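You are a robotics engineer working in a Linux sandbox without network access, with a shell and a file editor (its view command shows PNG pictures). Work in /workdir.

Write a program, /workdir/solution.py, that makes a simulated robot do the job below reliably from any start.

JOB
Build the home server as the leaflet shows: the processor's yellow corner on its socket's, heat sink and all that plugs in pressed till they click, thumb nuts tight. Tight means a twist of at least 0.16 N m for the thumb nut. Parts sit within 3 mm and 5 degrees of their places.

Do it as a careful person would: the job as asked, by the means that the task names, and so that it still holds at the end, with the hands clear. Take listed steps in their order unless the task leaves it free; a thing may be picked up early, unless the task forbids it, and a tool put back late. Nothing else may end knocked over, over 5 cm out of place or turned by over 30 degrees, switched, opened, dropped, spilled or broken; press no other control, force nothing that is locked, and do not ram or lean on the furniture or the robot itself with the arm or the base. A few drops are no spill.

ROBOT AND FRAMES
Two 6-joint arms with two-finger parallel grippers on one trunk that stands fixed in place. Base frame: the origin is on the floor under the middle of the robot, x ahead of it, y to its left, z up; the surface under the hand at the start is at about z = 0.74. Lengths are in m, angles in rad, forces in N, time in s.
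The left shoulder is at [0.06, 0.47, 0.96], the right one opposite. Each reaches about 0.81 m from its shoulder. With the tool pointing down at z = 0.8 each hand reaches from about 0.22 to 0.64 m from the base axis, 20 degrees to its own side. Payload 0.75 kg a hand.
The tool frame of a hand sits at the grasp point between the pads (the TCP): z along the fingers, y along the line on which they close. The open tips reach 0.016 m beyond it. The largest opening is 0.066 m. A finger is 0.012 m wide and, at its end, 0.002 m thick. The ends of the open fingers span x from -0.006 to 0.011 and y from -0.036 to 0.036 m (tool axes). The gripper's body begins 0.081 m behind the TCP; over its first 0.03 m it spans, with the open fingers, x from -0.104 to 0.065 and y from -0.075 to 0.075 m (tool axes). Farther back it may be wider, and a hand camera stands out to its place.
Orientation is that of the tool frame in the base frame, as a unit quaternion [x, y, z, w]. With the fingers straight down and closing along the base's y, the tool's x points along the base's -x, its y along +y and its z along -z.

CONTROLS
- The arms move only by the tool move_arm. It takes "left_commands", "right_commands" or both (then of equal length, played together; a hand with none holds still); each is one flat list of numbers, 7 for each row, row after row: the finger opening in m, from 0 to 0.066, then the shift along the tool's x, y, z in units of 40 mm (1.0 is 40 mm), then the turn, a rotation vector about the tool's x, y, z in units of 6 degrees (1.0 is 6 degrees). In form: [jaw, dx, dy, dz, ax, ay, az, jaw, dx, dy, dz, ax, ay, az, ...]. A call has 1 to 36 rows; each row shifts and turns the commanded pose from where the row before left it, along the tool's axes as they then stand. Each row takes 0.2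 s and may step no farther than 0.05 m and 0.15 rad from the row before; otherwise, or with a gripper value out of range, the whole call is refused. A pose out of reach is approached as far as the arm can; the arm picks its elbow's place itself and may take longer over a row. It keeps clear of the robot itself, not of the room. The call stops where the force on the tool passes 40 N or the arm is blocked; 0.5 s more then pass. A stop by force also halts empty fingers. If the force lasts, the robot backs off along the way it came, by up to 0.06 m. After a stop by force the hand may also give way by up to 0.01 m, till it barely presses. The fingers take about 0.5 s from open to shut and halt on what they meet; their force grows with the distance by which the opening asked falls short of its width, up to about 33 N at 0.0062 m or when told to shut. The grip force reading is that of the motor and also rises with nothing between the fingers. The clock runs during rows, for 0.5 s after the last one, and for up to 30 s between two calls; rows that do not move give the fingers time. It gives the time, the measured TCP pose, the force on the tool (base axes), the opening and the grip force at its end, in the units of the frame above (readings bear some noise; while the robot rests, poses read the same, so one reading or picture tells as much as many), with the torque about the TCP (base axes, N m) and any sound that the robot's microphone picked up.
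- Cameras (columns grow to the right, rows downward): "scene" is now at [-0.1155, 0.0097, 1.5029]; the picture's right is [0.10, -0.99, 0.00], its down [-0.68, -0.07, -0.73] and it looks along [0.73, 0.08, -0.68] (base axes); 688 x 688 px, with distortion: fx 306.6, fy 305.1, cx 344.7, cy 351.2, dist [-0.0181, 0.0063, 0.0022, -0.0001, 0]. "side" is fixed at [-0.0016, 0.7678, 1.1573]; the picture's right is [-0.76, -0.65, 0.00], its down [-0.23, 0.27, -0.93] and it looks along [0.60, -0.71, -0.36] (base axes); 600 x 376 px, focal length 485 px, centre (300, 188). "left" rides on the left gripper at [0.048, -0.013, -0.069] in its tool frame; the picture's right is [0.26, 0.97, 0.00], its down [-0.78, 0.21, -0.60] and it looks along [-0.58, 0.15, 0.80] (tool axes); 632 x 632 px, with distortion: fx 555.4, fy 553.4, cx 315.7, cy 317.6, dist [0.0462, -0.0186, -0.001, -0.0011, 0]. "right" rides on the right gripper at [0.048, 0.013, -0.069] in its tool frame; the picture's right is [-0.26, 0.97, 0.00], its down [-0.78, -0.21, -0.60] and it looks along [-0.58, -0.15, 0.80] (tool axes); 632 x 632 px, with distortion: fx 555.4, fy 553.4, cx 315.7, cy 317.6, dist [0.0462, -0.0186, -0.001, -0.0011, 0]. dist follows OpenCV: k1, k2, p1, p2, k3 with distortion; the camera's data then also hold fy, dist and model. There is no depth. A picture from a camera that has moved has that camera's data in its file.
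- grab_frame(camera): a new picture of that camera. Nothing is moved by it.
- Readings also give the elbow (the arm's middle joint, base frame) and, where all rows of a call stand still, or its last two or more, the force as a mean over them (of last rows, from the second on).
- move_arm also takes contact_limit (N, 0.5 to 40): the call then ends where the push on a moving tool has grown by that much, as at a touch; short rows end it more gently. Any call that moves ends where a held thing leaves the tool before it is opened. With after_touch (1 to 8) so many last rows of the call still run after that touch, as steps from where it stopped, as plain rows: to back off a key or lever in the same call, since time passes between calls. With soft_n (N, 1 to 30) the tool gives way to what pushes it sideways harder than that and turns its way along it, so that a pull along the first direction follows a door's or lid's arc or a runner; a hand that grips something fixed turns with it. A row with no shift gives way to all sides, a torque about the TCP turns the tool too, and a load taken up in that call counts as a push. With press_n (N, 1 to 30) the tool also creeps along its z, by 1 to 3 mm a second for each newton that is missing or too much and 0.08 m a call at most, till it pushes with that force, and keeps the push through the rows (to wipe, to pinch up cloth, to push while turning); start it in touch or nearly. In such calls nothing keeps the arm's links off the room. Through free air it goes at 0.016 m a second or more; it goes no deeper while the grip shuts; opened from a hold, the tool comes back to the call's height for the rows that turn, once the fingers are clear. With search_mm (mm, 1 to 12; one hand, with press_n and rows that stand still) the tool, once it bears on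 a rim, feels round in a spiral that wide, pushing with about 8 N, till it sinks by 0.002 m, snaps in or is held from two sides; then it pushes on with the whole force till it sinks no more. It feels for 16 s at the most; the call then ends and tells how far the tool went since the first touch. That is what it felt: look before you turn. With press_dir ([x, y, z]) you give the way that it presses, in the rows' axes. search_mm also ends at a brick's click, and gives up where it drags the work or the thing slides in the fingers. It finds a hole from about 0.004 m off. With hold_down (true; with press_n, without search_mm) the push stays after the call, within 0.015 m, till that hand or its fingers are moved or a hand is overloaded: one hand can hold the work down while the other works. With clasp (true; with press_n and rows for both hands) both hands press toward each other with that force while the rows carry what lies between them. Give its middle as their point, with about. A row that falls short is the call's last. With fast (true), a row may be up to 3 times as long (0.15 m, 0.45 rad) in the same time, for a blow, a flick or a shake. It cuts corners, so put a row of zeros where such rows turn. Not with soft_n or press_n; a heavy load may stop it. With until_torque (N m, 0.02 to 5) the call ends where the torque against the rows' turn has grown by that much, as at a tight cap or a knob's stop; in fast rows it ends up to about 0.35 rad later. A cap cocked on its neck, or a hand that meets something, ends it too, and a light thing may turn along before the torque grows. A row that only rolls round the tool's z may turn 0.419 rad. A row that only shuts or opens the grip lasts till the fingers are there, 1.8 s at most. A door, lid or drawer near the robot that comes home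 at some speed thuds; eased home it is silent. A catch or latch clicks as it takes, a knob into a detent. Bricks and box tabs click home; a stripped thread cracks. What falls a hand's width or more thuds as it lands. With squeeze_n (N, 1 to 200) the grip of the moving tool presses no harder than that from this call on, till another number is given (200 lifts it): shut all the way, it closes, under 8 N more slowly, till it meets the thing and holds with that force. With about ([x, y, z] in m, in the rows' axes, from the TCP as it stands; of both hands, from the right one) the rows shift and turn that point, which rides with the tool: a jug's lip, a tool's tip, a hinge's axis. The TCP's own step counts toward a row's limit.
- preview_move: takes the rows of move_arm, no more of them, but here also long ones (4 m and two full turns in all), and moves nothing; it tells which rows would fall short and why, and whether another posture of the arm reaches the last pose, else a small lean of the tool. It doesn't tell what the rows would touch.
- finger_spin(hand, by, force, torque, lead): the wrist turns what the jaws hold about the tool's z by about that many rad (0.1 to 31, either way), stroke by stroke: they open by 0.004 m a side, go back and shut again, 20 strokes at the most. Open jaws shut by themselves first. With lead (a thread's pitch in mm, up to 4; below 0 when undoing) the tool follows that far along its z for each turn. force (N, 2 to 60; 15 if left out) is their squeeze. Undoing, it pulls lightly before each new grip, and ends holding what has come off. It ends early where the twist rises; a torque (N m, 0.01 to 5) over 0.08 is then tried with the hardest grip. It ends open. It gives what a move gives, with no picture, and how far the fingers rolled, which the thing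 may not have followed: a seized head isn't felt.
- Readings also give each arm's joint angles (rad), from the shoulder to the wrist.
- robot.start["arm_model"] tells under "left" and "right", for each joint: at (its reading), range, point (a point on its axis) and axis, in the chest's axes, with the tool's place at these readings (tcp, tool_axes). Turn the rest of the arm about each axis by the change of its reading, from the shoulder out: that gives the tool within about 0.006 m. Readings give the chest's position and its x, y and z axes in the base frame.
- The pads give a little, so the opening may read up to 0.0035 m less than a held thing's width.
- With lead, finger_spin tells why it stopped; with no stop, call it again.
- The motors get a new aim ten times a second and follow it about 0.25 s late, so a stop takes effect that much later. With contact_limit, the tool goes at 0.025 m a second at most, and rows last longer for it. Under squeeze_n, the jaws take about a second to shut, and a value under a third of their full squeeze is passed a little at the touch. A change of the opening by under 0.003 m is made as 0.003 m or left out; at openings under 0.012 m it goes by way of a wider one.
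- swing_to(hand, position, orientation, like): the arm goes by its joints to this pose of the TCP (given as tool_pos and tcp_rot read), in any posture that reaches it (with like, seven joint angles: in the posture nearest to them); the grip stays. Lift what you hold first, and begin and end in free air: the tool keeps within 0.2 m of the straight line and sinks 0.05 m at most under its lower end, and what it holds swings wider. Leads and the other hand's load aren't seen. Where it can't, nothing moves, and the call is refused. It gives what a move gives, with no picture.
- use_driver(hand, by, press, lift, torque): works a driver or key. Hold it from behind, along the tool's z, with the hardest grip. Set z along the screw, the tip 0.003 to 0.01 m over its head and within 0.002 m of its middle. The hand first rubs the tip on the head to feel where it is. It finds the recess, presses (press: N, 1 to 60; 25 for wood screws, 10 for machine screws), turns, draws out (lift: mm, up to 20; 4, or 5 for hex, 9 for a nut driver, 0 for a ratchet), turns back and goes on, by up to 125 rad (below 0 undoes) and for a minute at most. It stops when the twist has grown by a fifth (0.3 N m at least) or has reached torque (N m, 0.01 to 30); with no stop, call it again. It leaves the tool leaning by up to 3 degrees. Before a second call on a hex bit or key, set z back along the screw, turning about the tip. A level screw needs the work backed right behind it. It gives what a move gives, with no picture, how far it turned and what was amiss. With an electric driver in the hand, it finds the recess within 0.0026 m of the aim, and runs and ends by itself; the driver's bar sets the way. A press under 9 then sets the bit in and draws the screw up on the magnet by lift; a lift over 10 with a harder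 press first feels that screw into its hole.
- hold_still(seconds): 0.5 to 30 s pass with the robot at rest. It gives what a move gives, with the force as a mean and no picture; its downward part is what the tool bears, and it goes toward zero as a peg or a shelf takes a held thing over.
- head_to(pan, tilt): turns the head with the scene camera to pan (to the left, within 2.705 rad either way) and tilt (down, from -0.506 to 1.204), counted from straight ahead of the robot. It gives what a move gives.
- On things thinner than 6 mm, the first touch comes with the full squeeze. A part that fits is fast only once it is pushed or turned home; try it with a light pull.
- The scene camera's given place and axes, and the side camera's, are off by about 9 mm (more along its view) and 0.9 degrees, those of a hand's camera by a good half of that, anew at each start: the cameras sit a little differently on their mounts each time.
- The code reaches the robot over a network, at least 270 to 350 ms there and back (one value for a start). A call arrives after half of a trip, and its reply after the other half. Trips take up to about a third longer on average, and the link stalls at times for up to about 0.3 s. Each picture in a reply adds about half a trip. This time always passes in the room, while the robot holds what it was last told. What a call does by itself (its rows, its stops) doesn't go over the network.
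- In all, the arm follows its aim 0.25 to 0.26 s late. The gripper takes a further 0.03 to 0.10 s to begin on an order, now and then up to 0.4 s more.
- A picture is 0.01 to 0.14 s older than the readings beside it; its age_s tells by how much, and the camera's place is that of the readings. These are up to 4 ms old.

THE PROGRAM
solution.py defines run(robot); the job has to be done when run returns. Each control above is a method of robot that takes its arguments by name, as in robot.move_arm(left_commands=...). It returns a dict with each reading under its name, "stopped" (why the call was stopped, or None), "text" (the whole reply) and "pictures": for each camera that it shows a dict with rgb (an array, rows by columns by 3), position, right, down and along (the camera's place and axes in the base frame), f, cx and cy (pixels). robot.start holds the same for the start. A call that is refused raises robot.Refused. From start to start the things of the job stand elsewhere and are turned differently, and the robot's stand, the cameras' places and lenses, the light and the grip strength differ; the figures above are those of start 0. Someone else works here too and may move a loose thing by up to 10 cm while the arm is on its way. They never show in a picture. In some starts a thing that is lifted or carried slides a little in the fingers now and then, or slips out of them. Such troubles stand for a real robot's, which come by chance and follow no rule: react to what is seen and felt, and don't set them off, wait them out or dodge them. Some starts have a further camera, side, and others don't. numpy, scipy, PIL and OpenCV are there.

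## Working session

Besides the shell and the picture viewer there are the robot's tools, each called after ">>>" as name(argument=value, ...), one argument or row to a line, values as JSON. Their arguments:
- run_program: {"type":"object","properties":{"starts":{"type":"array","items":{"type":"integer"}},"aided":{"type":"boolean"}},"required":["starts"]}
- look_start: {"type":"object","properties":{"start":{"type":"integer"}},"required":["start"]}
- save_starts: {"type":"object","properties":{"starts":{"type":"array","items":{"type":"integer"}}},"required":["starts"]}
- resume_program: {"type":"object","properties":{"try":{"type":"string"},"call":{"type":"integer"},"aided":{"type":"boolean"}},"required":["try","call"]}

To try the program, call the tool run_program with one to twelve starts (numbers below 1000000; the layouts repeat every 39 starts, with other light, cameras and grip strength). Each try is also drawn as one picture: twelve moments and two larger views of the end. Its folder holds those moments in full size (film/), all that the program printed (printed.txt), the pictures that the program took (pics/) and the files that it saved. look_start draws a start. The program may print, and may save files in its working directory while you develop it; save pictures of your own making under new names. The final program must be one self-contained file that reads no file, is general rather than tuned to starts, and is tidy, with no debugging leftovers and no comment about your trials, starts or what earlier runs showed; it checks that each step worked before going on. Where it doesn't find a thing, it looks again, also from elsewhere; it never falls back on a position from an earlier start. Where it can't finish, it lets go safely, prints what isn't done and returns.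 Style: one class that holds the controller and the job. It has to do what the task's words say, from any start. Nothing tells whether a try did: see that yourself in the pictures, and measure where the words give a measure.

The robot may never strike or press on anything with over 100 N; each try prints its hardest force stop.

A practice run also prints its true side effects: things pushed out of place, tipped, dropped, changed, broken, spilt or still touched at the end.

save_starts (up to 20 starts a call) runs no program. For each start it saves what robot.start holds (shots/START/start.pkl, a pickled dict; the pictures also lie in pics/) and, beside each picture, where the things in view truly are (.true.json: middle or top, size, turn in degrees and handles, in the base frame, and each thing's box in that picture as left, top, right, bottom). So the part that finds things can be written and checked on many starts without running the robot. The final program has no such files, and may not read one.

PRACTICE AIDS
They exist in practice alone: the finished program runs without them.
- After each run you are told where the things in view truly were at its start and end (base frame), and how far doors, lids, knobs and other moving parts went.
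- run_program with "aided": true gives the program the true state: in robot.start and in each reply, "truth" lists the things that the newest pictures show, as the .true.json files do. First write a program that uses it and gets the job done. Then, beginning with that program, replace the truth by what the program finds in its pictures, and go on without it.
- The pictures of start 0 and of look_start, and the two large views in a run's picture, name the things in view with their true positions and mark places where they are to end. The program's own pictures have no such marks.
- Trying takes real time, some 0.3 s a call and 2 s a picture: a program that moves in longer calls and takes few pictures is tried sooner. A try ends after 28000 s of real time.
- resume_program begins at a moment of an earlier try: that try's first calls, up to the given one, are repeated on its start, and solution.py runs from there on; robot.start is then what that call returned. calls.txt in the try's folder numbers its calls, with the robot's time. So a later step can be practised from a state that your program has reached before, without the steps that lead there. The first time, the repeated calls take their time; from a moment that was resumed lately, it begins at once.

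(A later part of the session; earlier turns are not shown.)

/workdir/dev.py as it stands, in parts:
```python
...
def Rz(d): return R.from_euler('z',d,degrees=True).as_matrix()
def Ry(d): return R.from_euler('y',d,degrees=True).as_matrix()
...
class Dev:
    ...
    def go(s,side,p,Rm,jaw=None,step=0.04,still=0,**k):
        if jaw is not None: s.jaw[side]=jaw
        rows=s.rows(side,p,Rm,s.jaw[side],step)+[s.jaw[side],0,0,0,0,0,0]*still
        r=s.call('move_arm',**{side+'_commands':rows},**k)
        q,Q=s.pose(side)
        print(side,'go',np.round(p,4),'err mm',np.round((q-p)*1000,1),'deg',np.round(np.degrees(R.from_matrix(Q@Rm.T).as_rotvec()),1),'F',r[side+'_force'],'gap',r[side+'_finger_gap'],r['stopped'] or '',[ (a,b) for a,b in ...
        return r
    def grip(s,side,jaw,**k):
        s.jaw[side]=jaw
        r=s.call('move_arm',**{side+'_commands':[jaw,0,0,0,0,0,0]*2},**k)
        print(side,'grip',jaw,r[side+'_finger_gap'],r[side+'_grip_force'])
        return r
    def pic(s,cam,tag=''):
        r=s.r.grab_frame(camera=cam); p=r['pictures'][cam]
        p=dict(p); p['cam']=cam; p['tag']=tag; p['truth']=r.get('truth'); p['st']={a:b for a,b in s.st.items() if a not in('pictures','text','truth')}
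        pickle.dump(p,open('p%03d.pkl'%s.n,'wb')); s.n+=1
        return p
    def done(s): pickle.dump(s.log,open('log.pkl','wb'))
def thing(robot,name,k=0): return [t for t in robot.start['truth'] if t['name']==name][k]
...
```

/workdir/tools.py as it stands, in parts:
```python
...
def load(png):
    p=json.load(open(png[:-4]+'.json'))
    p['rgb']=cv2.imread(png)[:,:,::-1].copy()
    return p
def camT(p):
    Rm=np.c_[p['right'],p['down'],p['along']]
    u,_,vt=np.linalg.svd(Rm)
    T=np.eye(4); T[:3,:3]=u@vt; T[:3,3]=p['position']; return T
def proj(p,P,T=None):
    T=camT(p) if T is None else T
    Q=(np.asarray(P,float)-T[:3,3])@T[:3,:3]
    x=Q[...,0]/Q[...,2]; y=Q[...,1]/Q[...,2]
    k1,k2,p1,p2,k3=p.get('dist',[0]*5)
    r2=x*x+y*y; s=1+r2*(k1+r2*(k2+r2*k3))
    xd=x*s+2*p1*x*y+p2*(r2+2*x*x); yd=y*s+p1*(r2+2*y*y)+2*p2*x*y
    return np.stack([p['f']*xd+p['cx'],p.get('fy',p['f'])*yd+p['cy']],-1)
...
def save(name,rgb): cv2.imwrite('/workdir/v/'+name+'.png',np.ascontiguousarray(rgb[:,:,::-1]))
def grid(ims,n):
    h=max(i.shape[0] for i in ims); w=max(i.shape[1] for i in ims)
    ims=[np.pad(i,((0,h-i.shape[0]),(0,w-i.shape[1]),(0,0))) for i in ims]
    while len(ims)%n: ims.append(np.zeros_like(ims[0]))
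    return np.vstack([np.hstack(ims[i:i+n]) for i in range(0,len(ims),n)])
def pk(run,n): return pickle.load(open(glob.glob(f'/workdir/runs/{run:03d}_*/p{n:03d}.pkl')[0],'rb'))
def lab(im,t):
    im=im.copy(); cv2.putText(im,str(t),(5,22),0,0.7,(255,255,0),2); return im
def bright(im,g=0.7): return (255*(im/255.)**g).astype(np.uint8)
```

>>> run_program(
  starts=[35],
  aided=true,
)

```text
start 35: the program ran to its end; ended at 46 s after 29 calls; force stops 0; side effects: none; picture: runs/005_start35/film.png
truly, at the start (base frame, m): server chassis middle [0.404, -0.019, 0.81], turned -89.0 degrees; processor middle [0.4, 0.17, 0.758], turned -90.0 degrees; spacer tube middle [0.505, -0.212, 0.803], turned -90.0 degrees; spacer tube middle [0.505, -0.272, 0.803], turned -90.0 degrees; spacer tube middle [0.505, -0.332, 0.803], turned -90.0 degrees; spacer tube middle [0.506, -0.392, 0.803], turned -90.0 degrees; clear cover middle [0.357, -0.302, 0.771], turned -90.0 degrees; heat sink middle [0.3, 0.325, 0.759], turned -90.0 degrees; memory module middle [0.4, 0.35, 0.762], turned -90.0 degrees; memory module middle [0.4, 0.31, 0.762], turned -90.0 degrees; boot stick middle [0.495, 0.17, 0.765], turned -90.0 degrees; network card middle [0.4, 0.27, 0.775], turned -90.0 degrees; controller card middle [0.4, 0.23, 0.777], turned -90.0 degrees; red drive middle [0.495, 0.27, 0.797], turned -90.0 degrees; yellow drive middle [0.495, 0.35, 0.797], turned -90.0 degrees; blue drive middle [0.495, 0.23, 0.797], turned -90.0 degrees
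truly, at the end (base frame, m): server chassis middle [0.457, 0.004, 0.81], turned -76.0 degrees; processor middle [0.384, 0.178, 0.758], turned -88.0 degrees; spacer tube middle [0.505, -0.212, 0.803], turned -90.0 degrees; spacer tube middle [0.505, -0.272, 0.803], turned -90.0 degrees; spacer tube middle [0.505, -0.332, 0.803], turned -90.0 degrees; spacer tube middle [0.506, -0.392, 0.803], turned -90.0 degrees; clear cover middle [0.357, -0.302, 0.771], turned -90.0 degrees; heat sink middle [0.278, 0.329, 0.759], turned -88.0 degrees; memory module middle [0.377, 0.358, 0.762], turned -88.0 degrees; memory module middle [0.379, 0.318, 0.762], turned -88.0 degrees; boot stick middle [0.479, 0.182, 0.765], turned -88.0 degrees; network card middle [0.38, 0.278, 0.775], turned -88.0 degrees; controller card middle [0.382, 0.238, 0.777], turned -88.0 degrees; red drive middle [0.475, 0.282, 0.797], turned -88.0 degrees; yellow drive middle [0.472, 0.361, 0.797], turned -88.0 degrees; blue drive middle [0.477, 0.242, 0.797], turned -88.0 degrees
ight_moment: [-0.37, 0.03, -0.02]
right_finger_gap: 0.0058
right_grip_force: 33.0
right_joint angles: [0.916, 0.424, 0.0, 1.676, 0.0, 1.037, 0.916]
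right_elbow: [0.1681, -0.329, 1.209]
right joints allow a turn about the tool's z of: [2.094, -3.84]
chest position: [-0.0002, -0.0002, 0.96]
chest axes: [[1.0, 0.0, 0.0001], [0.0, 1.0, 0.0001], [-0.0001, -0.0001, 1.0]]
head pan, tilt: [-0.066, 0.794]
right go [ 0.324 -0.119  0.87 ] err mm [-0.5 -2.5 -9.9] deg [-0.2  0.2 -0.3] F [-4.8, -8.2, -10.3] gap 0.0058  []
    server chassis [0.402, -0.019, 0.811] -90.0 0 [0.74, 0.882]
    processor [0.4, 0.17, 0.758] -90.0 0 [0.756, 0.76]
right go [ 0.324 -0.119  0.89 ] err mm [ -1.9  -3.1 -17.5] deg [-1.8  1.5 -0.2] F [5.9, 6.4, -20.2] gap 0.0058  []
    server chassis [0.4, -0.022, 0.817] -90.0 3 [0.739, 0.895]
    processor [0.4, 0.17, 0.758] -90.0 0 [0.756, 0.76]
right go [ 0.324 -0.119  0.85 ] err mm [-2.7  0.9 13.8] deg [0.1 0.  0.3] F [0.9, 2.5, -4.7] gap 0.0058  []
    server chassis [0.401, -0.017, 0.813] -91.0 2 [0.74, 0.886]
    processor [0.4, 0.17, 0.758] -90.0 0 [0.756, 0.76]
right go [ 0.364 -0.119  0.85 ] err mm [-13.7   5.1   8.2] deg [0.3 0.3 1.1] F [-20.2, -18.4, 5.1] gap 0.0058  []
    server chassis [0.422, -0.007, 0.81] -87.0 0 [0.74, 0.88]
    processor [0.4, 0.17, 0.758] -90.0 0 [0.756, 0.76]
right go [ 0.404 -0.119  0.85 ] err mm [3.9 4.1 7. ] deg [ 1.3 -0.5  0.5] F [-20.1, -15.1, 6.8] gap 0.0058  []
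    server chassis [0.457, 0.004, 0.81] -76.0 0 [0.74, 0.88]
    processor [0.404, 0.179, 0.758] -88.0 0 [0.756, 0.76]
right grip 0.066 0.0659 0.0
right go [ 0.42   -0.117   0.9566] err mm [  1.1  -1.8 -13.9] deg [-1.   0.8 -0.3] F [0.4, -0.1, -5.6] gap 0.0659  []
right go [ 0.35 -0.35  1.05] err mm [0.8 1.9 5.9] deg [ 1.4 -0.9 -0.1] F [7.9, 2.8, 2.7] gap 0.0659  []
left go [0.275 0.26  0.83 ] err mm [4.5 1.2 4.3] deg [ 0.3 -0.9  0.1] F [1.4, 0.7, 3.2] gap 0.0  []
left go [0.275 0.26  0.755] err mm [ 1.9 -0.8  5.2] deg [-0.2 -0.3  0.2] F [1.3, -1.3, -0.3] gap 0.0 stopped in row 16 (left hand): the force on the tool changed by as much as was asked; the commanded pose now lies on the row's line, as far along as the tool got []
left go [0.2369 0.2592 0.7622] err mm [5.9 2.1 0.7] deg [0.2 0.  0.2] F [9.6, -3.2, -2.9] gap 0.0  []
    server chassis [0.457, 0.004, 0.81] -76.0 0 [0.74, 0.88]
    processor [0.386, 0.178, 0.758] -87.0 0 [0.756, 0.76]
left go [0.2478 0.2613 0.9129] err mm [-9.7  1.3 -6.2] deg [ 1.1  1.  -0.3] F [-0.5, -0.2, -4.6] gap 0.0  []
```

```bash
cd /workdir && cat > m1.py <<'EOF'
from tools import *
from scipy.optimize import least_squares
from scipy.spatial.transform import Rotation as R
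def T6(v):
    T=np.eye(4); T[:3,:3]=R.from_rotvec(v[3:]).as_matrix(); T[:3,3]=v[:3]; return T
Tc=T6([0.404,-0.019,0.74,0,0,np.radians(-89)])
obs={0:{'c+-':(149,165),'c--':(516,73),'c++':(234,408),'b+-':(176,180),'b--':(497,101),'b++':(245,396),'t+-':(86,237),'t--':(584,118),'t++':(206,521),'g+-':(183,177),'g--':(483,104),'g-+':(510,355)},
 3:{'c++':(57,177),'c+-':(429,80),'c--':(469,412),'b++':(90,194),'b+-':(407,115),'b--':(453,405),'t--':(508,592),'g++':(95,217),'g+-':(412,140)},
 6:{'c++':(34,175),'c+-':(377,25),'b++':(72,186),'b+-':(361,63),'t+-':(417,310),'t--':(487,442),'t-+':(261,489),'g++':(81,207),'g+-':(361,95),'c--':(455,281)},
 17:{'c--':(285,91),'b--':(290,131),'t--':(321,100),'g--':(276,146),'b++':(307,597),'g++':(305,590)}}
pics={k:pk(4,k) for k in obs}
def pt(n,g):
    sx=1 if n[1]=='+' else -1; sy=1 if n[2]=='+' else -1
    return {'c':(0.115*sx,0.095*sy,g[0]),'b':(g[1]*sx,g[2]*sy,g[0]),'t':(g[1]*sx,g[2]*sy,0.14),'g':(g[3]*sx,g[4]*sy,g[5])}[n[0]]
def res(x):
    r=[]
    for i,(k,o) in enumerate(obs.items()):
        T=np.linalg.inv(Tc)@camT(pics[k])@T6(x[6+6*i:12+6*i])
        r.append((proj(pics[k],np.array([pt(n,x) for n in o]),T)-np.array(list(o.values()))).ravel())
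    return np.concatenate(r)
s=least_squares(res,np.r_[0.004,0.1,0.08,0.095,0.075,0.008,np.zeros(24)],loss='soft_l1')
print(np.round(s.x[:6]*1000,1)); print(np.round(s.fun,1))
for i in range(4): print(np.round(s.x[6+6*i:9+6*i]*1000,1),np.round(np.degrees(s.x[9+6*i:12+6*i]),2))
Ts={k:np.linalg.inv(Tc)@camT(pics[k])@T6(s.x[6+6*i:12+6*i]) for i,k in enumerate(obs)}
pickle.dump(Ts,open('Ts4.pkl','wb'))
EOF
python3 m1.py
```

```text
[  8.2 102.5  83.   92.9  83.1  16.3]
[-0.7 -0.1  0.8  0.   0.6  1.9 -3.  -0.7 -0.2 -0.6  0.6 -1.9  0.4 -2.5
 -0.6  0.5 -0.3  2.2  0.8  1.   0.2  1.1 -0.  -2.7 -0.2  0.3 -0.2  0.3
  0.2  1.   0.8  0.2  0.  -1.2 -2.7 -1.  -0.4  0.3 -0.   0.7  0.8 -1.2
  0.   3.   0.2  4.  -1.7 -1.  -1.2  0.2 -0.1 -0.3 -0.5  0.  -1.3  0.6
  1.   0.1  8.1 -4.   4.4 -3.   0.   0.  -0.9 -0.5 -0.  -0.   1.   0.6
 -9.6 -3.5  3.9  2.3]
[ 2.5 -5.3 -8.4] [ 0.02  1.45 -0.72]
[ 3.6  0.1 -7.2] [ 0.13  1.42 -0.71]
[ 3.2 -2.2 -6.6] [-0.16  1.54 -0.59]
[-16.6  -2.6  -7.2] [-1.41  2.5  -1.44]
```

```bash
cd /workdir && cat > solution.py <<'EOF'
import sys; sys.path.insert(0,'/workdir')
from dev import *
def run(robot):
    d=Dev(robot)
    c=np.array(thing(robot,'server chassis')['centre']); c[2]=0.74
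    cpu=np.array(thing(robot,'processor')['centre'])
    d.go('left',[0.35,0.4,1.05],D)
    for off,yaw,tilt in [((-0.02,-0.04,0.17),0,-15),((-0.02,-0.04,0.09),0,0),((0.03,-0.03,0.09),0,0),((0.03,-0.03,0.09),45,0),((0,-0.06,0.09),90,0),((0,0.0,0.09),90,0),((0,0.04,0.09),90,0),((-0.04,0,0.09),110,0),((-0.06,0.0,0.09),60,20),((-0.09,-0.04,0.09),20,30)]:
        d.go('right',c+off,Rz(yaw)@Ry(-tilt)@D,still=2); d.pic('right')
    d.go('right',c+[-0.1,-0.04,0.2],D)
    d.go('right',[0.35,-0.35,1.05],D)
    d.go('left',c+[-0.03,0.05,0.2],D)
    for off,yaw,tilt in [((-0.02,0.05,0.17),-20,-15),((-0.04,0.05,0.08),0,0),((0.03,0.04,0.09),-10,5),((0.03,0.04,0.09),-60,0),((-0.03,0.06,0.07),-90,0),((-0.0,0.0,0.09),-70,10),((0,0.0,0.2),-70,10)]:
        d.go('left',c+off,Rz(yaw)@Ry(-tilt)@D,still=2); d.pic('left')
    # fingers at several openings, against the table
    d.go('left',[0.3,0.48,0.95],D)
    for j in (0.066,0.05,0.035,0.02,0.0):
        d.grip('left',j); d.pic('left')
    # each hand seen by the other
    d.go('left',[0.33,0.12,1.05],D,jaw=0.066)
    for j in (0.066,0.05,0.035,0.02,0.0):
        d.grip('right',j); d.pic('right')
    Rr=Rz(90)@Ry(-54)@D
    d.go('right',[0.28,-0.12,1.12],Rr,jaw=0.066); d.pic('right')
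    for yaw in (-45,-90,-135,0,45):
        d.go('left',[0.33,0.12,1.05],Rz(yaw)@D,jaw=0.066 if yaw!=0 else 0.01); d.pic('right')
    d.done()
EOF
```

```text
(no output)
```

>>> run_program(
  starts=[35],
  aided=true,
)

```text
start 35: the program ran to its end; ended at 103 s after 72 calls; force stops 0; side effects: none; picture: runs/006_start35/film.png
truly, at the start (base frame, m): server chassis middle [0.404, -0.019, 0.81], turned -89.0 degrees; processor middle [0.4, 0.17, 0.758], turned -90.0 degrees; spacer tube middle [0.505, -0.212, 0.803], turned -90.0 degrees; spacer tube middle [0.505, -0.272, 0.803], turned -90.0 degrees; spacer tube middle [0.505, -0.332, 0.803], turned -90.0 degrees; spacer tube middle [0.506, -0.392, 0.803], turned -90.0 degrees; clear cover middle [0.357, -0.302, 0.771], turned -90.0 degrees; heat sink middle [0.3, 0.325, 0.759], turned -90.0 degrees; memory module middle [0.4, 0.35, 0.762], turned -90.0 degrees; memory module middle [0.4, 0.31, 0.762], turned -90.0 degrees; boot stick middle [0.495, 0.17, 0.765], turned -90.0 degrees; network card middle [0.4, 0.27, 0.775], turned -90.0 degrees; controller card middle [0.4, 0.23, 0.777], turned -90.0 degrees; red drive middle [0.495, 0.27, 0.797], turned -90.0 degrees; yellow drive middle [0.495, 0.35, 0.797], turned -90.0 degrees; blue drive middle [0.495, 0.23, 0.797], turned -90.0 degrees
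truly, at the end (base frame, m): server chassis middle [0.405, -0.019, 0.81], turned -89.0 degrees; processor middle [0.4, 0.17, 0.758], turned -90.0 degrees; spacer tube middle [0.505, -0.212, 0.803], turned -90.0 degrees; spacer tube middle [0.505, -0.272, 0.803], turned -90.0 degrees; spacer tube middle [0.505, -0.332, 0.803], turned -90.0 degrees; spacer tube middle [0.506, -0.392, 0.803], turned -90.0 degrees; clear cover middle [0.357, -0.302, 0.771], turned -90.0 degrees; heat sink middle [0.3, 0.325, 0.759], turned -90.0 degrees; memory module middle [0.4, 0.35, 0.762], turned -90.0 degrees; memory module middle [0.4, 0.31, 0.762], turned -90.0 degrees; boot stick middle [0.495, 0.17, 0.765], turned -90.0 degrees; network card middle [0.4, 0.27, 0.775], turned -90.0 degrees; controller card middle [0.4, 0.23, 0.777], turned -90.0 degrees; red drive middle [0.495, 0.27, 0.797], turned -90.0 degrees; yellow drive middle [0.495, 0.35, 0.797], turned -90.0 degrees; blue drive middle [0.495, 0.23, 0.797], turned -90.0 degrees
.066  []
right go [ 0.364 -0.019  0.83 ] err mm [  0.2  -1.9 -11.5] deg [-0.5  0.6 -0.8] F [11.1, 15.6, -3.9] gap 0.066  []
right go [ 0.344 -0.019  0.83 ] err mm [0.4 0.3 2.1] deg [0.1 0.2 0.8] F [7.9, 11.2, -4.3] gap 0.066  []
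right go [ 0.314 -0.059  0.83 ] err mm [1.3 0.9 1.5] deg [ 0.3 -0.6 -0.5] F [5.3, 10.1, -3.5] gap 0.066  []
right go [ 0.304 -0.059  0.94 ] err mm [-5.9 -1.6  6.4] deg [ 0.3 -0.3  0.5] F [-6.9, -11.9, -2.0] gap 0.066  []
right go [ 0.35 -0.35  1.05] err mm [ 2.6  2.6 -5.9] deg [ 0.7  0.6 -0.2] F [6.9, 3.8, 0.9] gap 0.066  []
left go [0.374 0.031 0.94 ] err mm [-0.8  2.9 -2.4] deg [ 0.8 -0.2 -0.1] F [-8.5, 13.2, -2.8] gap 0.066  []
left go [0.384 0.031 0.91 ] err mm [ 0.5 -1.7  2.3] deg [-0.2 -1.   1.3] F [-1.9, 2.1, 1.7] gap 0.066  []
left go [0.364 0.031 0.82 ] err mm [  1.    4.2 -10.9] deg [ 0.7  0.5 -0.3] F [10.4, -13.2, -4.5] gap 0.066  []
left go [0.434 0.021 0.83 ] err mm [-1.  -1.7 10.7] deg [-0.9 -0.3  0.5] F [0.6, -1.4, 1.7] gap 0.066  []
left go [0.434 0.021 0.83 ] err mm [-1.1 -1.3  0.3] deg [ 0.3  0.1 -0.1] F [-7.2, 8.1, 1.7] gap 0.066  []
left go [0.374 0.041 0.81 ] err mm [  3.    3.4 -10.6] deg [0.6 0.5 0.4] F [10.3, -13.6, -3.8] gap 0.066  []
left go [ 0.404 -0.019  0.83 ] err mm [ 0.5  1.3 11.5] deg [-0.5 -0.9 -1. ] F [-9.9, 14.1, 0.4] gap 0.066  []
left go [ 0.404 -0.019  0.94 ] err mm [-0.9 -1.5 -6.1] deg [0.6 0.5 0.2] F [-7.6, 10.6, -4.2] gap 0.066  []
left go [0.3  0.48 0.95] err mm [-1.2 -4.5 -4. ] deg [-1.9 -0.3  0.2] F [6.1, 0.4, 0.0] gap 0.066  []
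left grip 0.066 0.066 0.0
left grip 0.05 0.05 0.0
left grip 0.035 0.035 0.1
left grip 0.02 0.02 0.0
left grip 0.0 0.0 25.9
left go [0.33 0.12 1.05] err mm [-1.5  2.9 -4.7] deg [ 0.7  0.  -0.2] F [-6.4, 8.2, -4.8] gap 0.0659  []
right grip 0.066 0.066 0.0
right grip 0.05 0.05 0.0
right grip 0.035 0.035 0.0
right grip 0.02 0.02 0.2
right grip 0.0 0.0 25.6
right go [ 0.28 -0.12  1.12] err mm [-0.8 -5.4 -2.8] deg [-1.  -0.  -0.5] F [-5.4, -6.3, -4.5] gap 0.066  []
left go [0.33 0.12 1.05] err mm [-0.7 -0.5  0.1] deg [0.3 0.1 0.5] F [-8.2, 9.5, -5.4] gap 0.0659  []
left go [0.33 0.12 1.05] err mm [ 1.  -1.9 -0.3] deg [-0.2 -0.2  0.1] F [2.5, -6.6, 3.0] gap 0.0659  []
left go [0.33 0.12 1.05] err mm [ 1.  -0.7 -2.3] deg [0.  0.  0.2] F [5.0, -7.9, 3.3] gap 0.0659  []
left go [0.33 0.12 1.05] err mm [-0.4  1.  -3.2] deg [ 0.5  0.5 -1.1] F [0.2, -0.6, -1.7] gap 0.0103  []
left go [0.33 0.12 1.05] err mm [ 0.4  0.9 -1.3] deg [0.1 0.  0.2] F [6.3, -7.7, 1.4] gap 0.066  []
```

```bash
cd /workdir && python3 -c "
from tools import *
save('m',grid([lab(bright(pk(6,i)['rgb'],0.55),i) for i in [1,2,5,11,12,14]],3))
save('m2',grid([lab(bright(pk(6,i)['rgb'],0.55),i) for i in [17,21,26,27,29,31]],3))
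"
```

```text
(no output)
```

View /workdir/v/m.png

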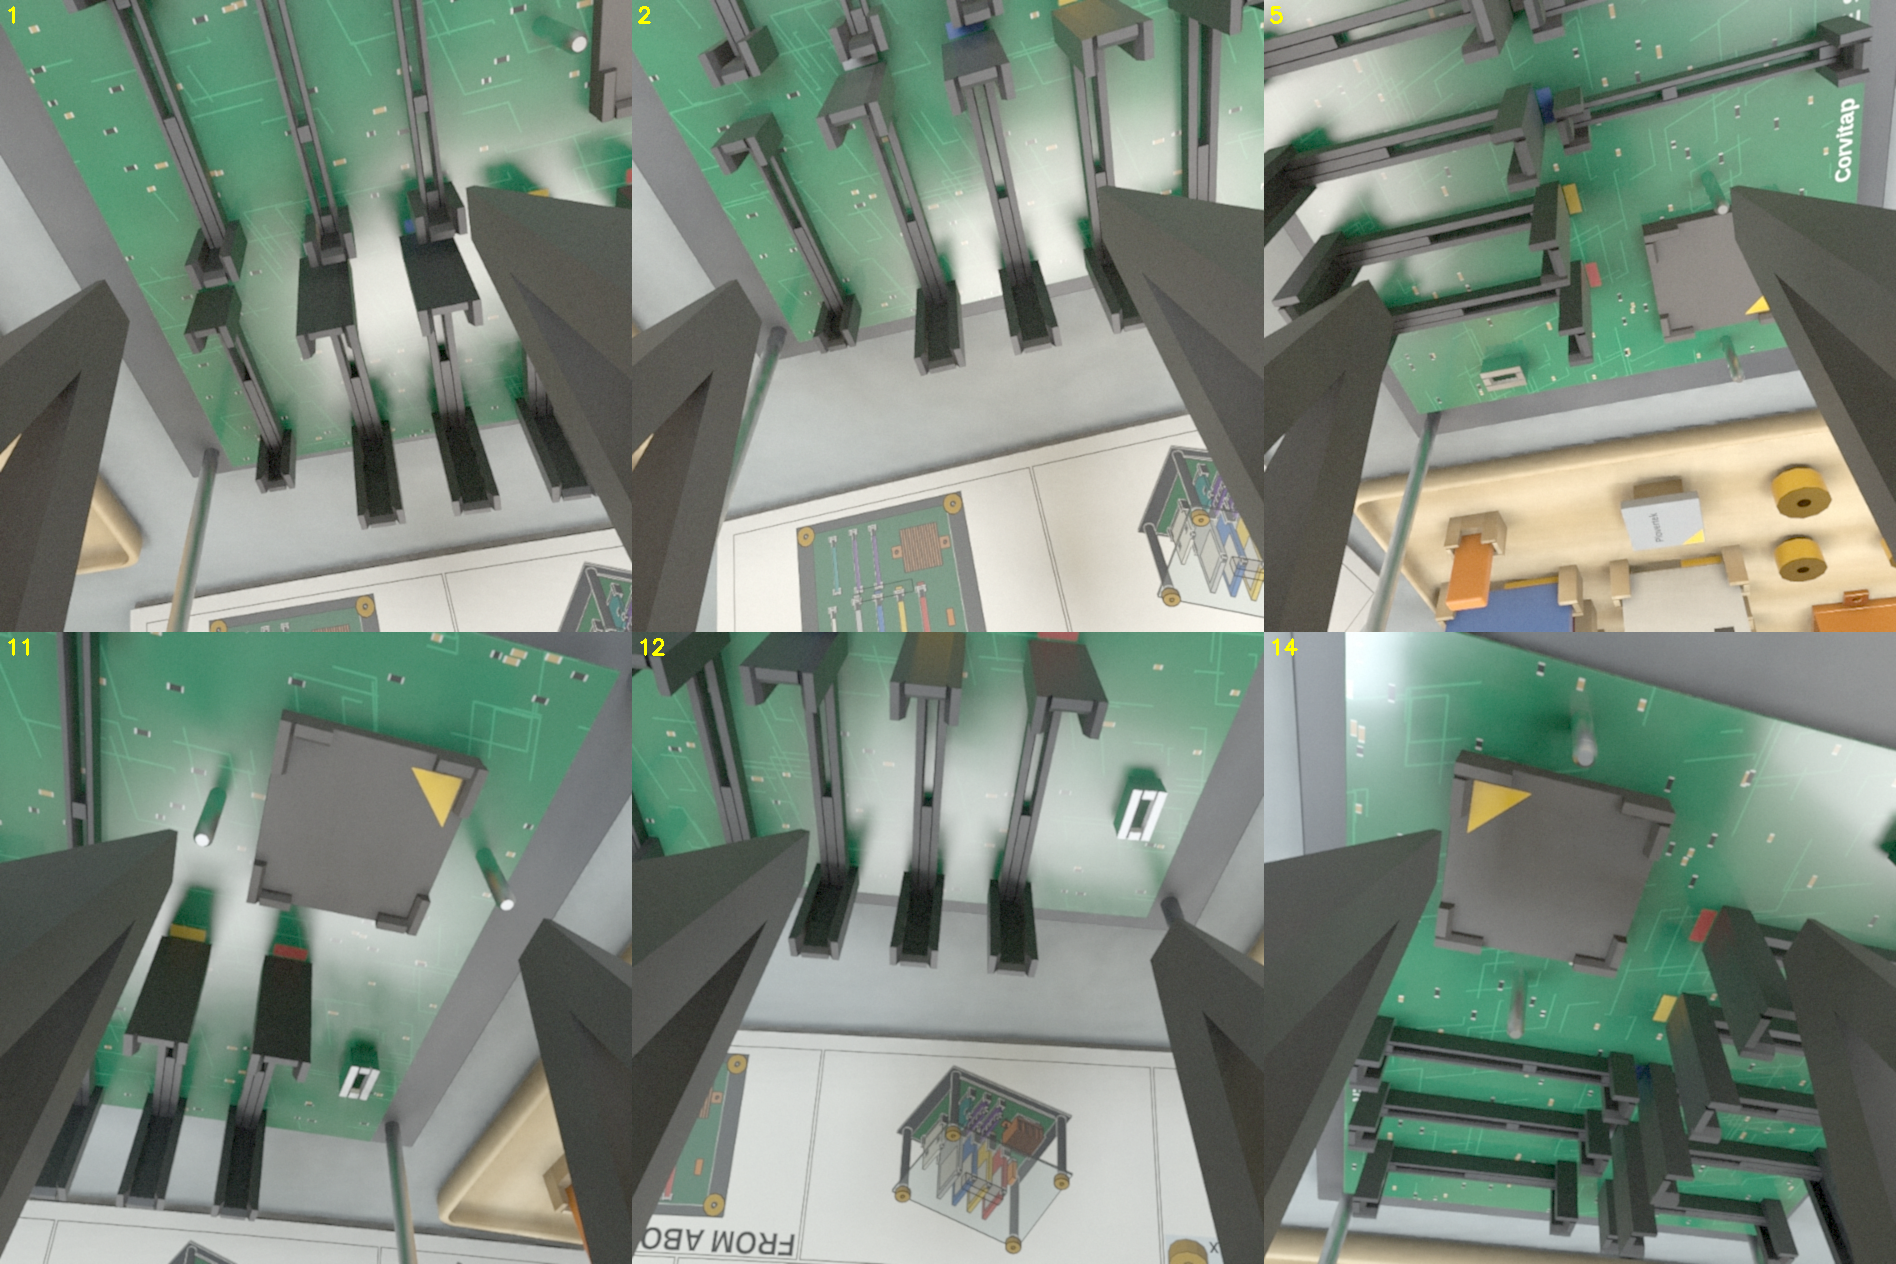

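View /workdir/v/m2.png

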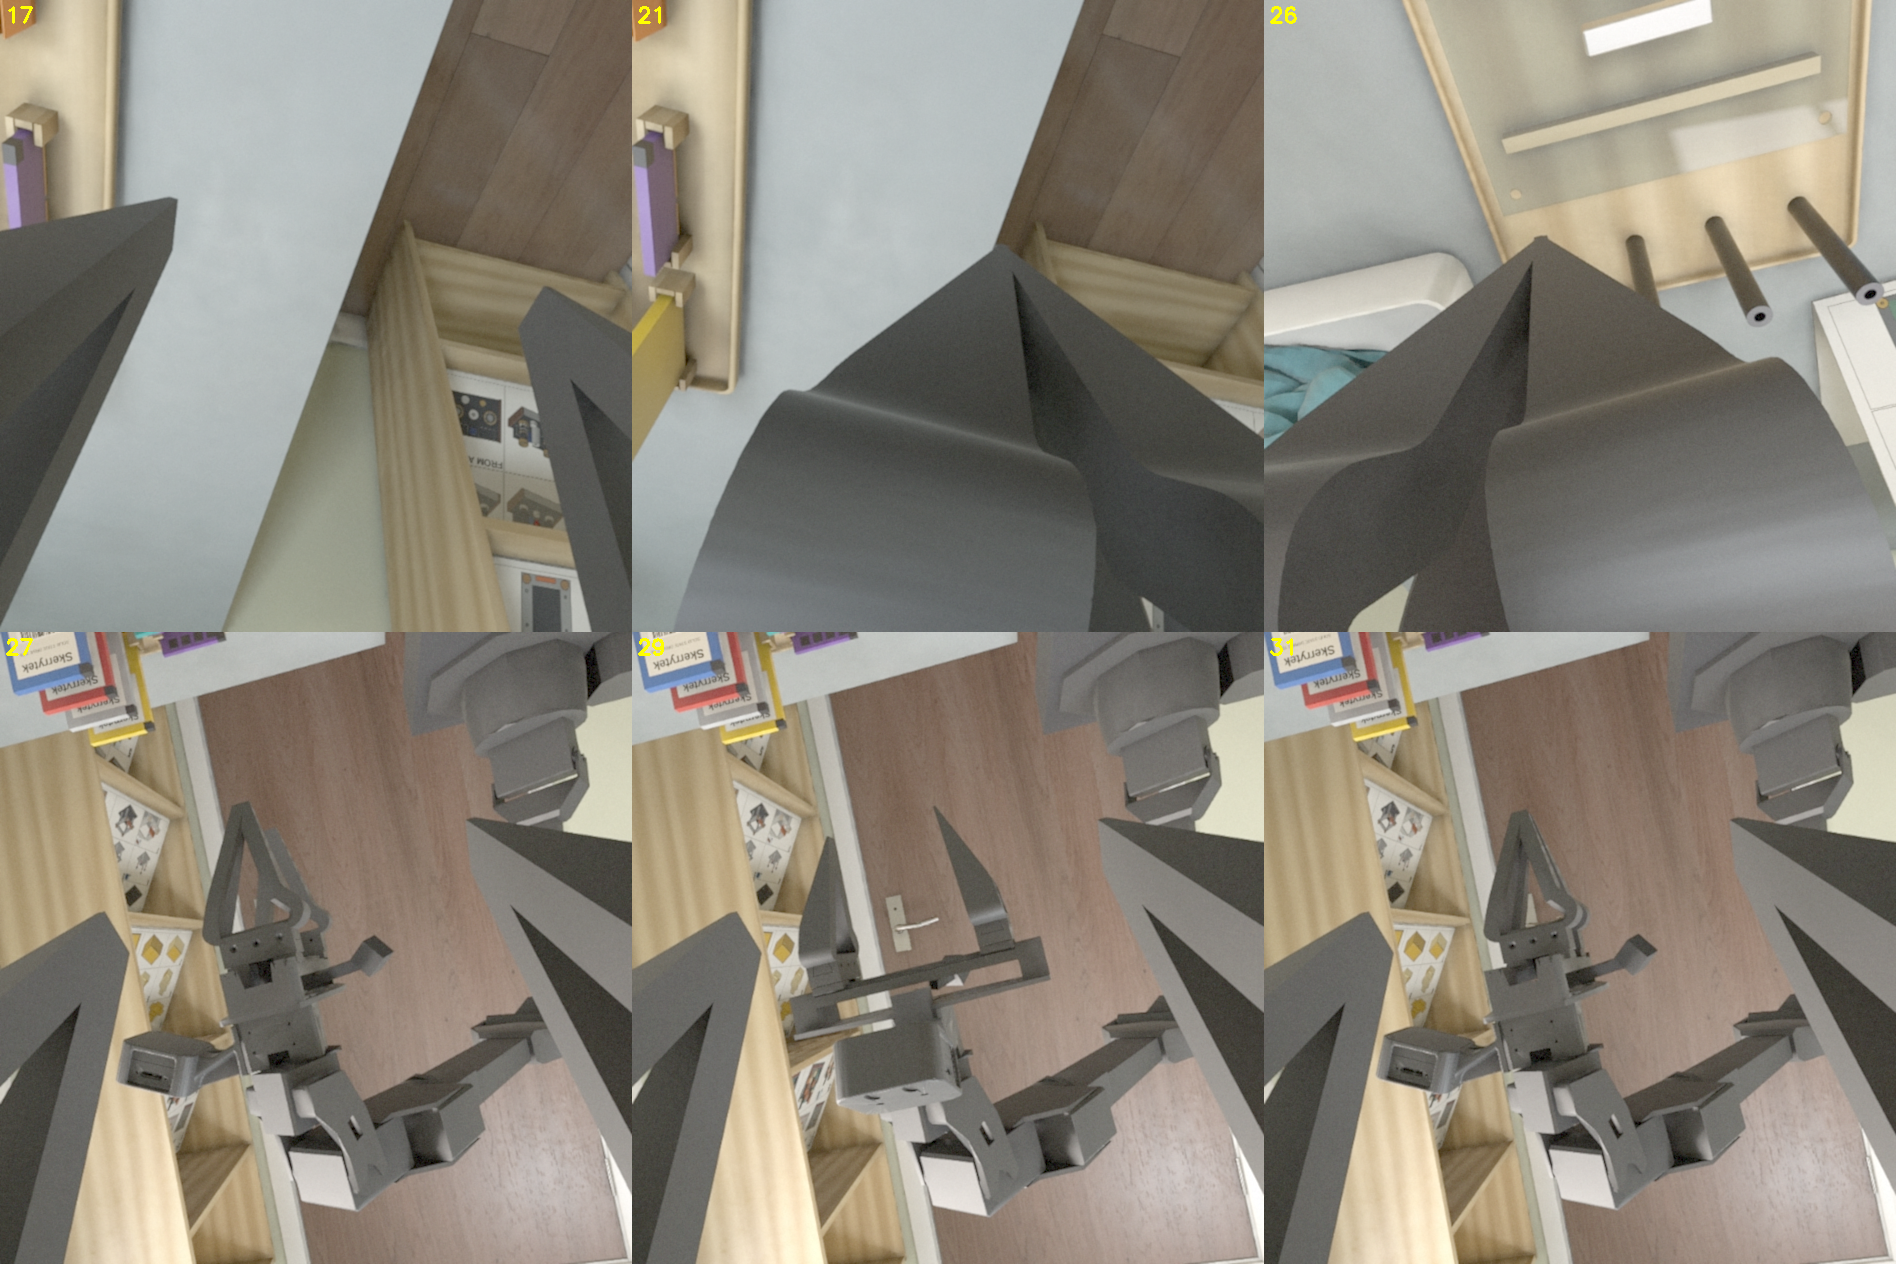

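```bash
cd /workdir && cat >> tools.py <<'EOF'
def crop(im,x,y,w,h,k,g=0.5):
    c=cv2.resize(bright(im[y:y+h,x:x+w],g),None,fx=k,fy=k,interpolation=cv2.INTER_CUBIC)
    for u in range((x+19)//20*20,x+w,20): cv2.putText(c,str(u),(int((u-x+.5)*k),10),0,0.35,(255,255,0)); cv2.line(c,(int((u-x+.5)*k),0),(int((u-x+.5)*k),14),(255,255,0))
    for v in range((y+19)//20*20,y+h,20): cv2.putText(c,str(v),(0,int((v-y+.5)*k)),0,0.35,(255,255,0)); cv2.line(c,(0,int((v-y+.5)*k)),(14,int((v-y+.5)*k)),(255,255,0))
    return c
EOF
python3 -c "
from tools import *
a=pk(6,12)['rgb']; b=pk(6,14)['rgb']; c=pk(6,2)['rgb']; d=pk(6,1)['rgb']
save('m',grid([crop(a,230,0,150,120,4),crop(a,230,220,150,120,4),crop(a,440,110,150,120,4),crop(c,60,20,150,120,4),crop(b,300,400,150,120,4),crop(b,170,100,150,120,4)],3))
"
```

```text
(no output)
```

View /workdir/v/m.png

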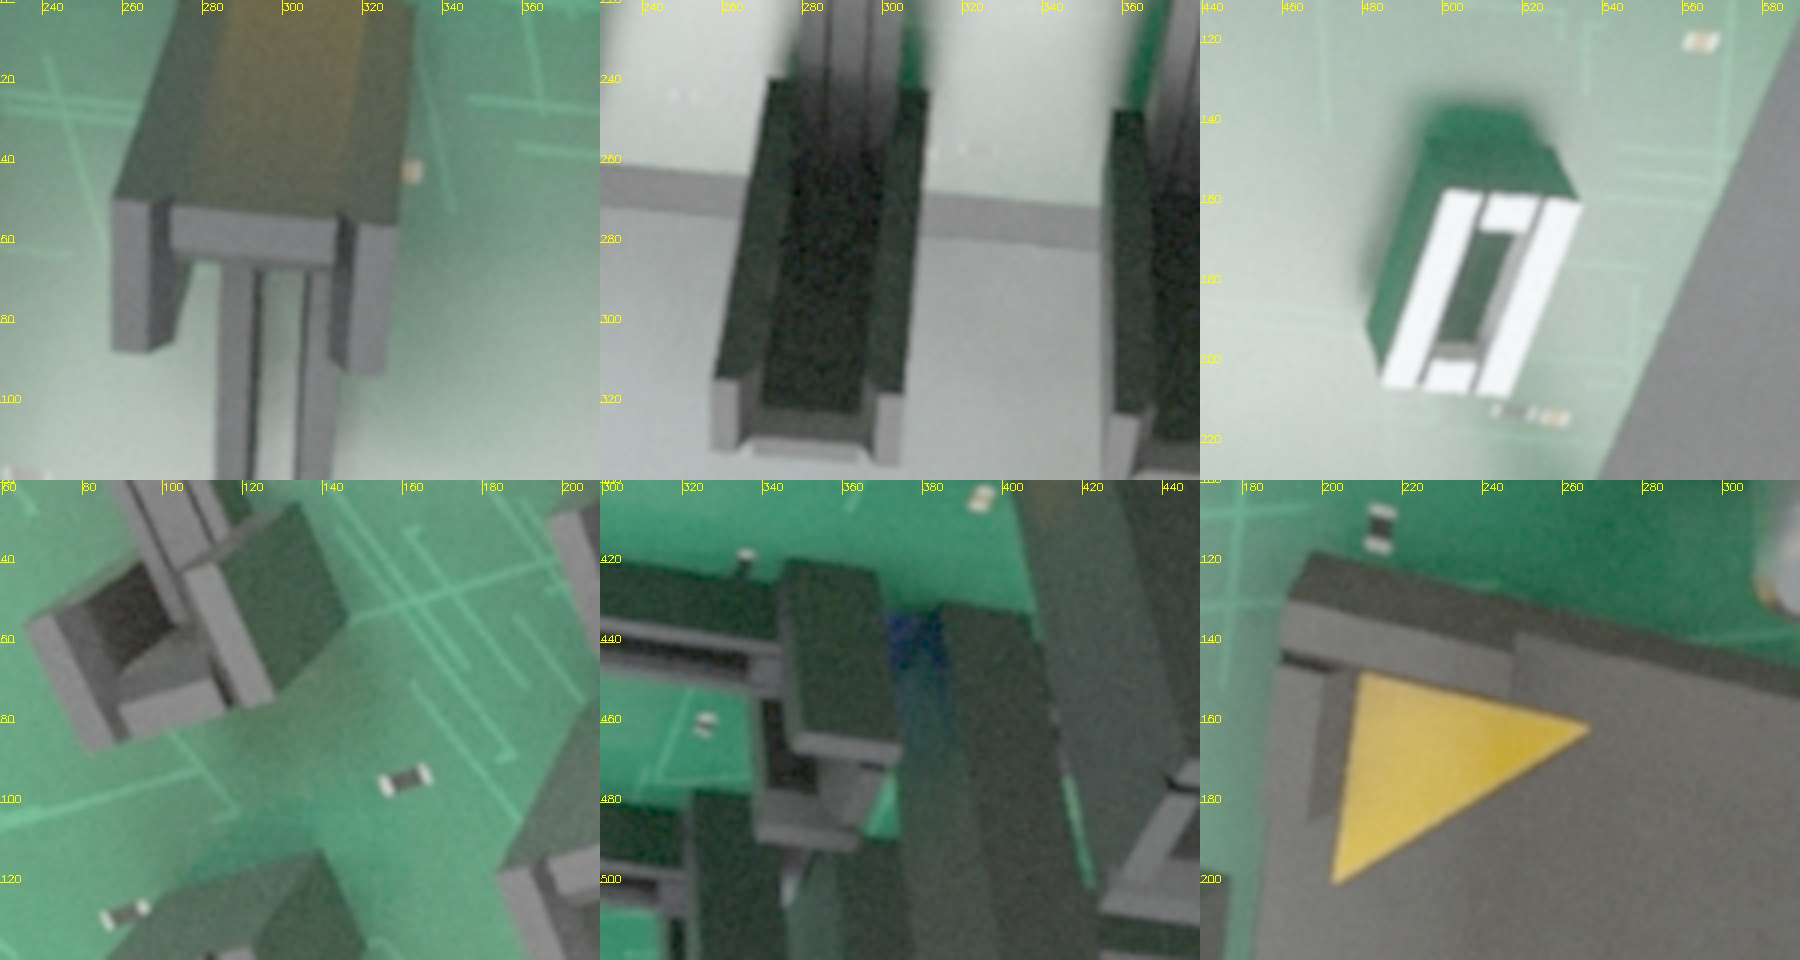

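```bash
cd /workdir && mkdir -p src && cat >> tools.py <<'EOF'
def plan(p,T,z,x0,x1,y0,y1,res=0.25,g=0.6,step=10):
    """view of plane z (mm, body frame; T = camera in body) with a mm grid"""
    xs=np.arange(x0,x1,res); ys=np.arange(y1,y0,-res)
    X,Y=np.meshgrid(xs,ys)
    uv=proj(p,np.stack([X,Y,np.full_like(X,z)],-1)/1000,T).astype(np.float32)
    im=bright(cv2.remap(p['rgb'],uv[...,0],uv[...,1],cv2.INTER_CUBIC),g)
    for x in range(int(np.ceil(x0/step))*step,int(x1),step):
        u=int(round((x-x0)/res)); cv2.putText(im,str(x),(u-8,10),0,0.33,(255,255,0))
        for y in range(int(np.ceil(y0/step))*step,int(y1),step):
            v=int(round((y1-y)/res)); cv2.drawMarker(im,(u,v),(255,0,0),0,3)
    for y in range(int(np.ceil(y0/step))*step,int(y1),step): cv2.putText(im,str(y),(0,int(round((y1-y)/res))+3),0,0.33,(255,255,0))
    return im
EOF
python3 -c "
from tools import *
Ts=pickle.load(open('Ts4.pkl','rb'))
save('m',grid([plan(pk(4,0),Ts[0],8,-120,120,-100,100),plan(pk(4,17),Ts[17],8,-120,120,-100,100)],2))
for k,T in Ts.items(): print(k,np.round(T[:3,3]*1000))
"
```

```text
0 [ -19. -121.  369.]
3 [193. -54. 283.]
6 [ 276. -103.  232.]
17 [-80. -87. 286.]
```

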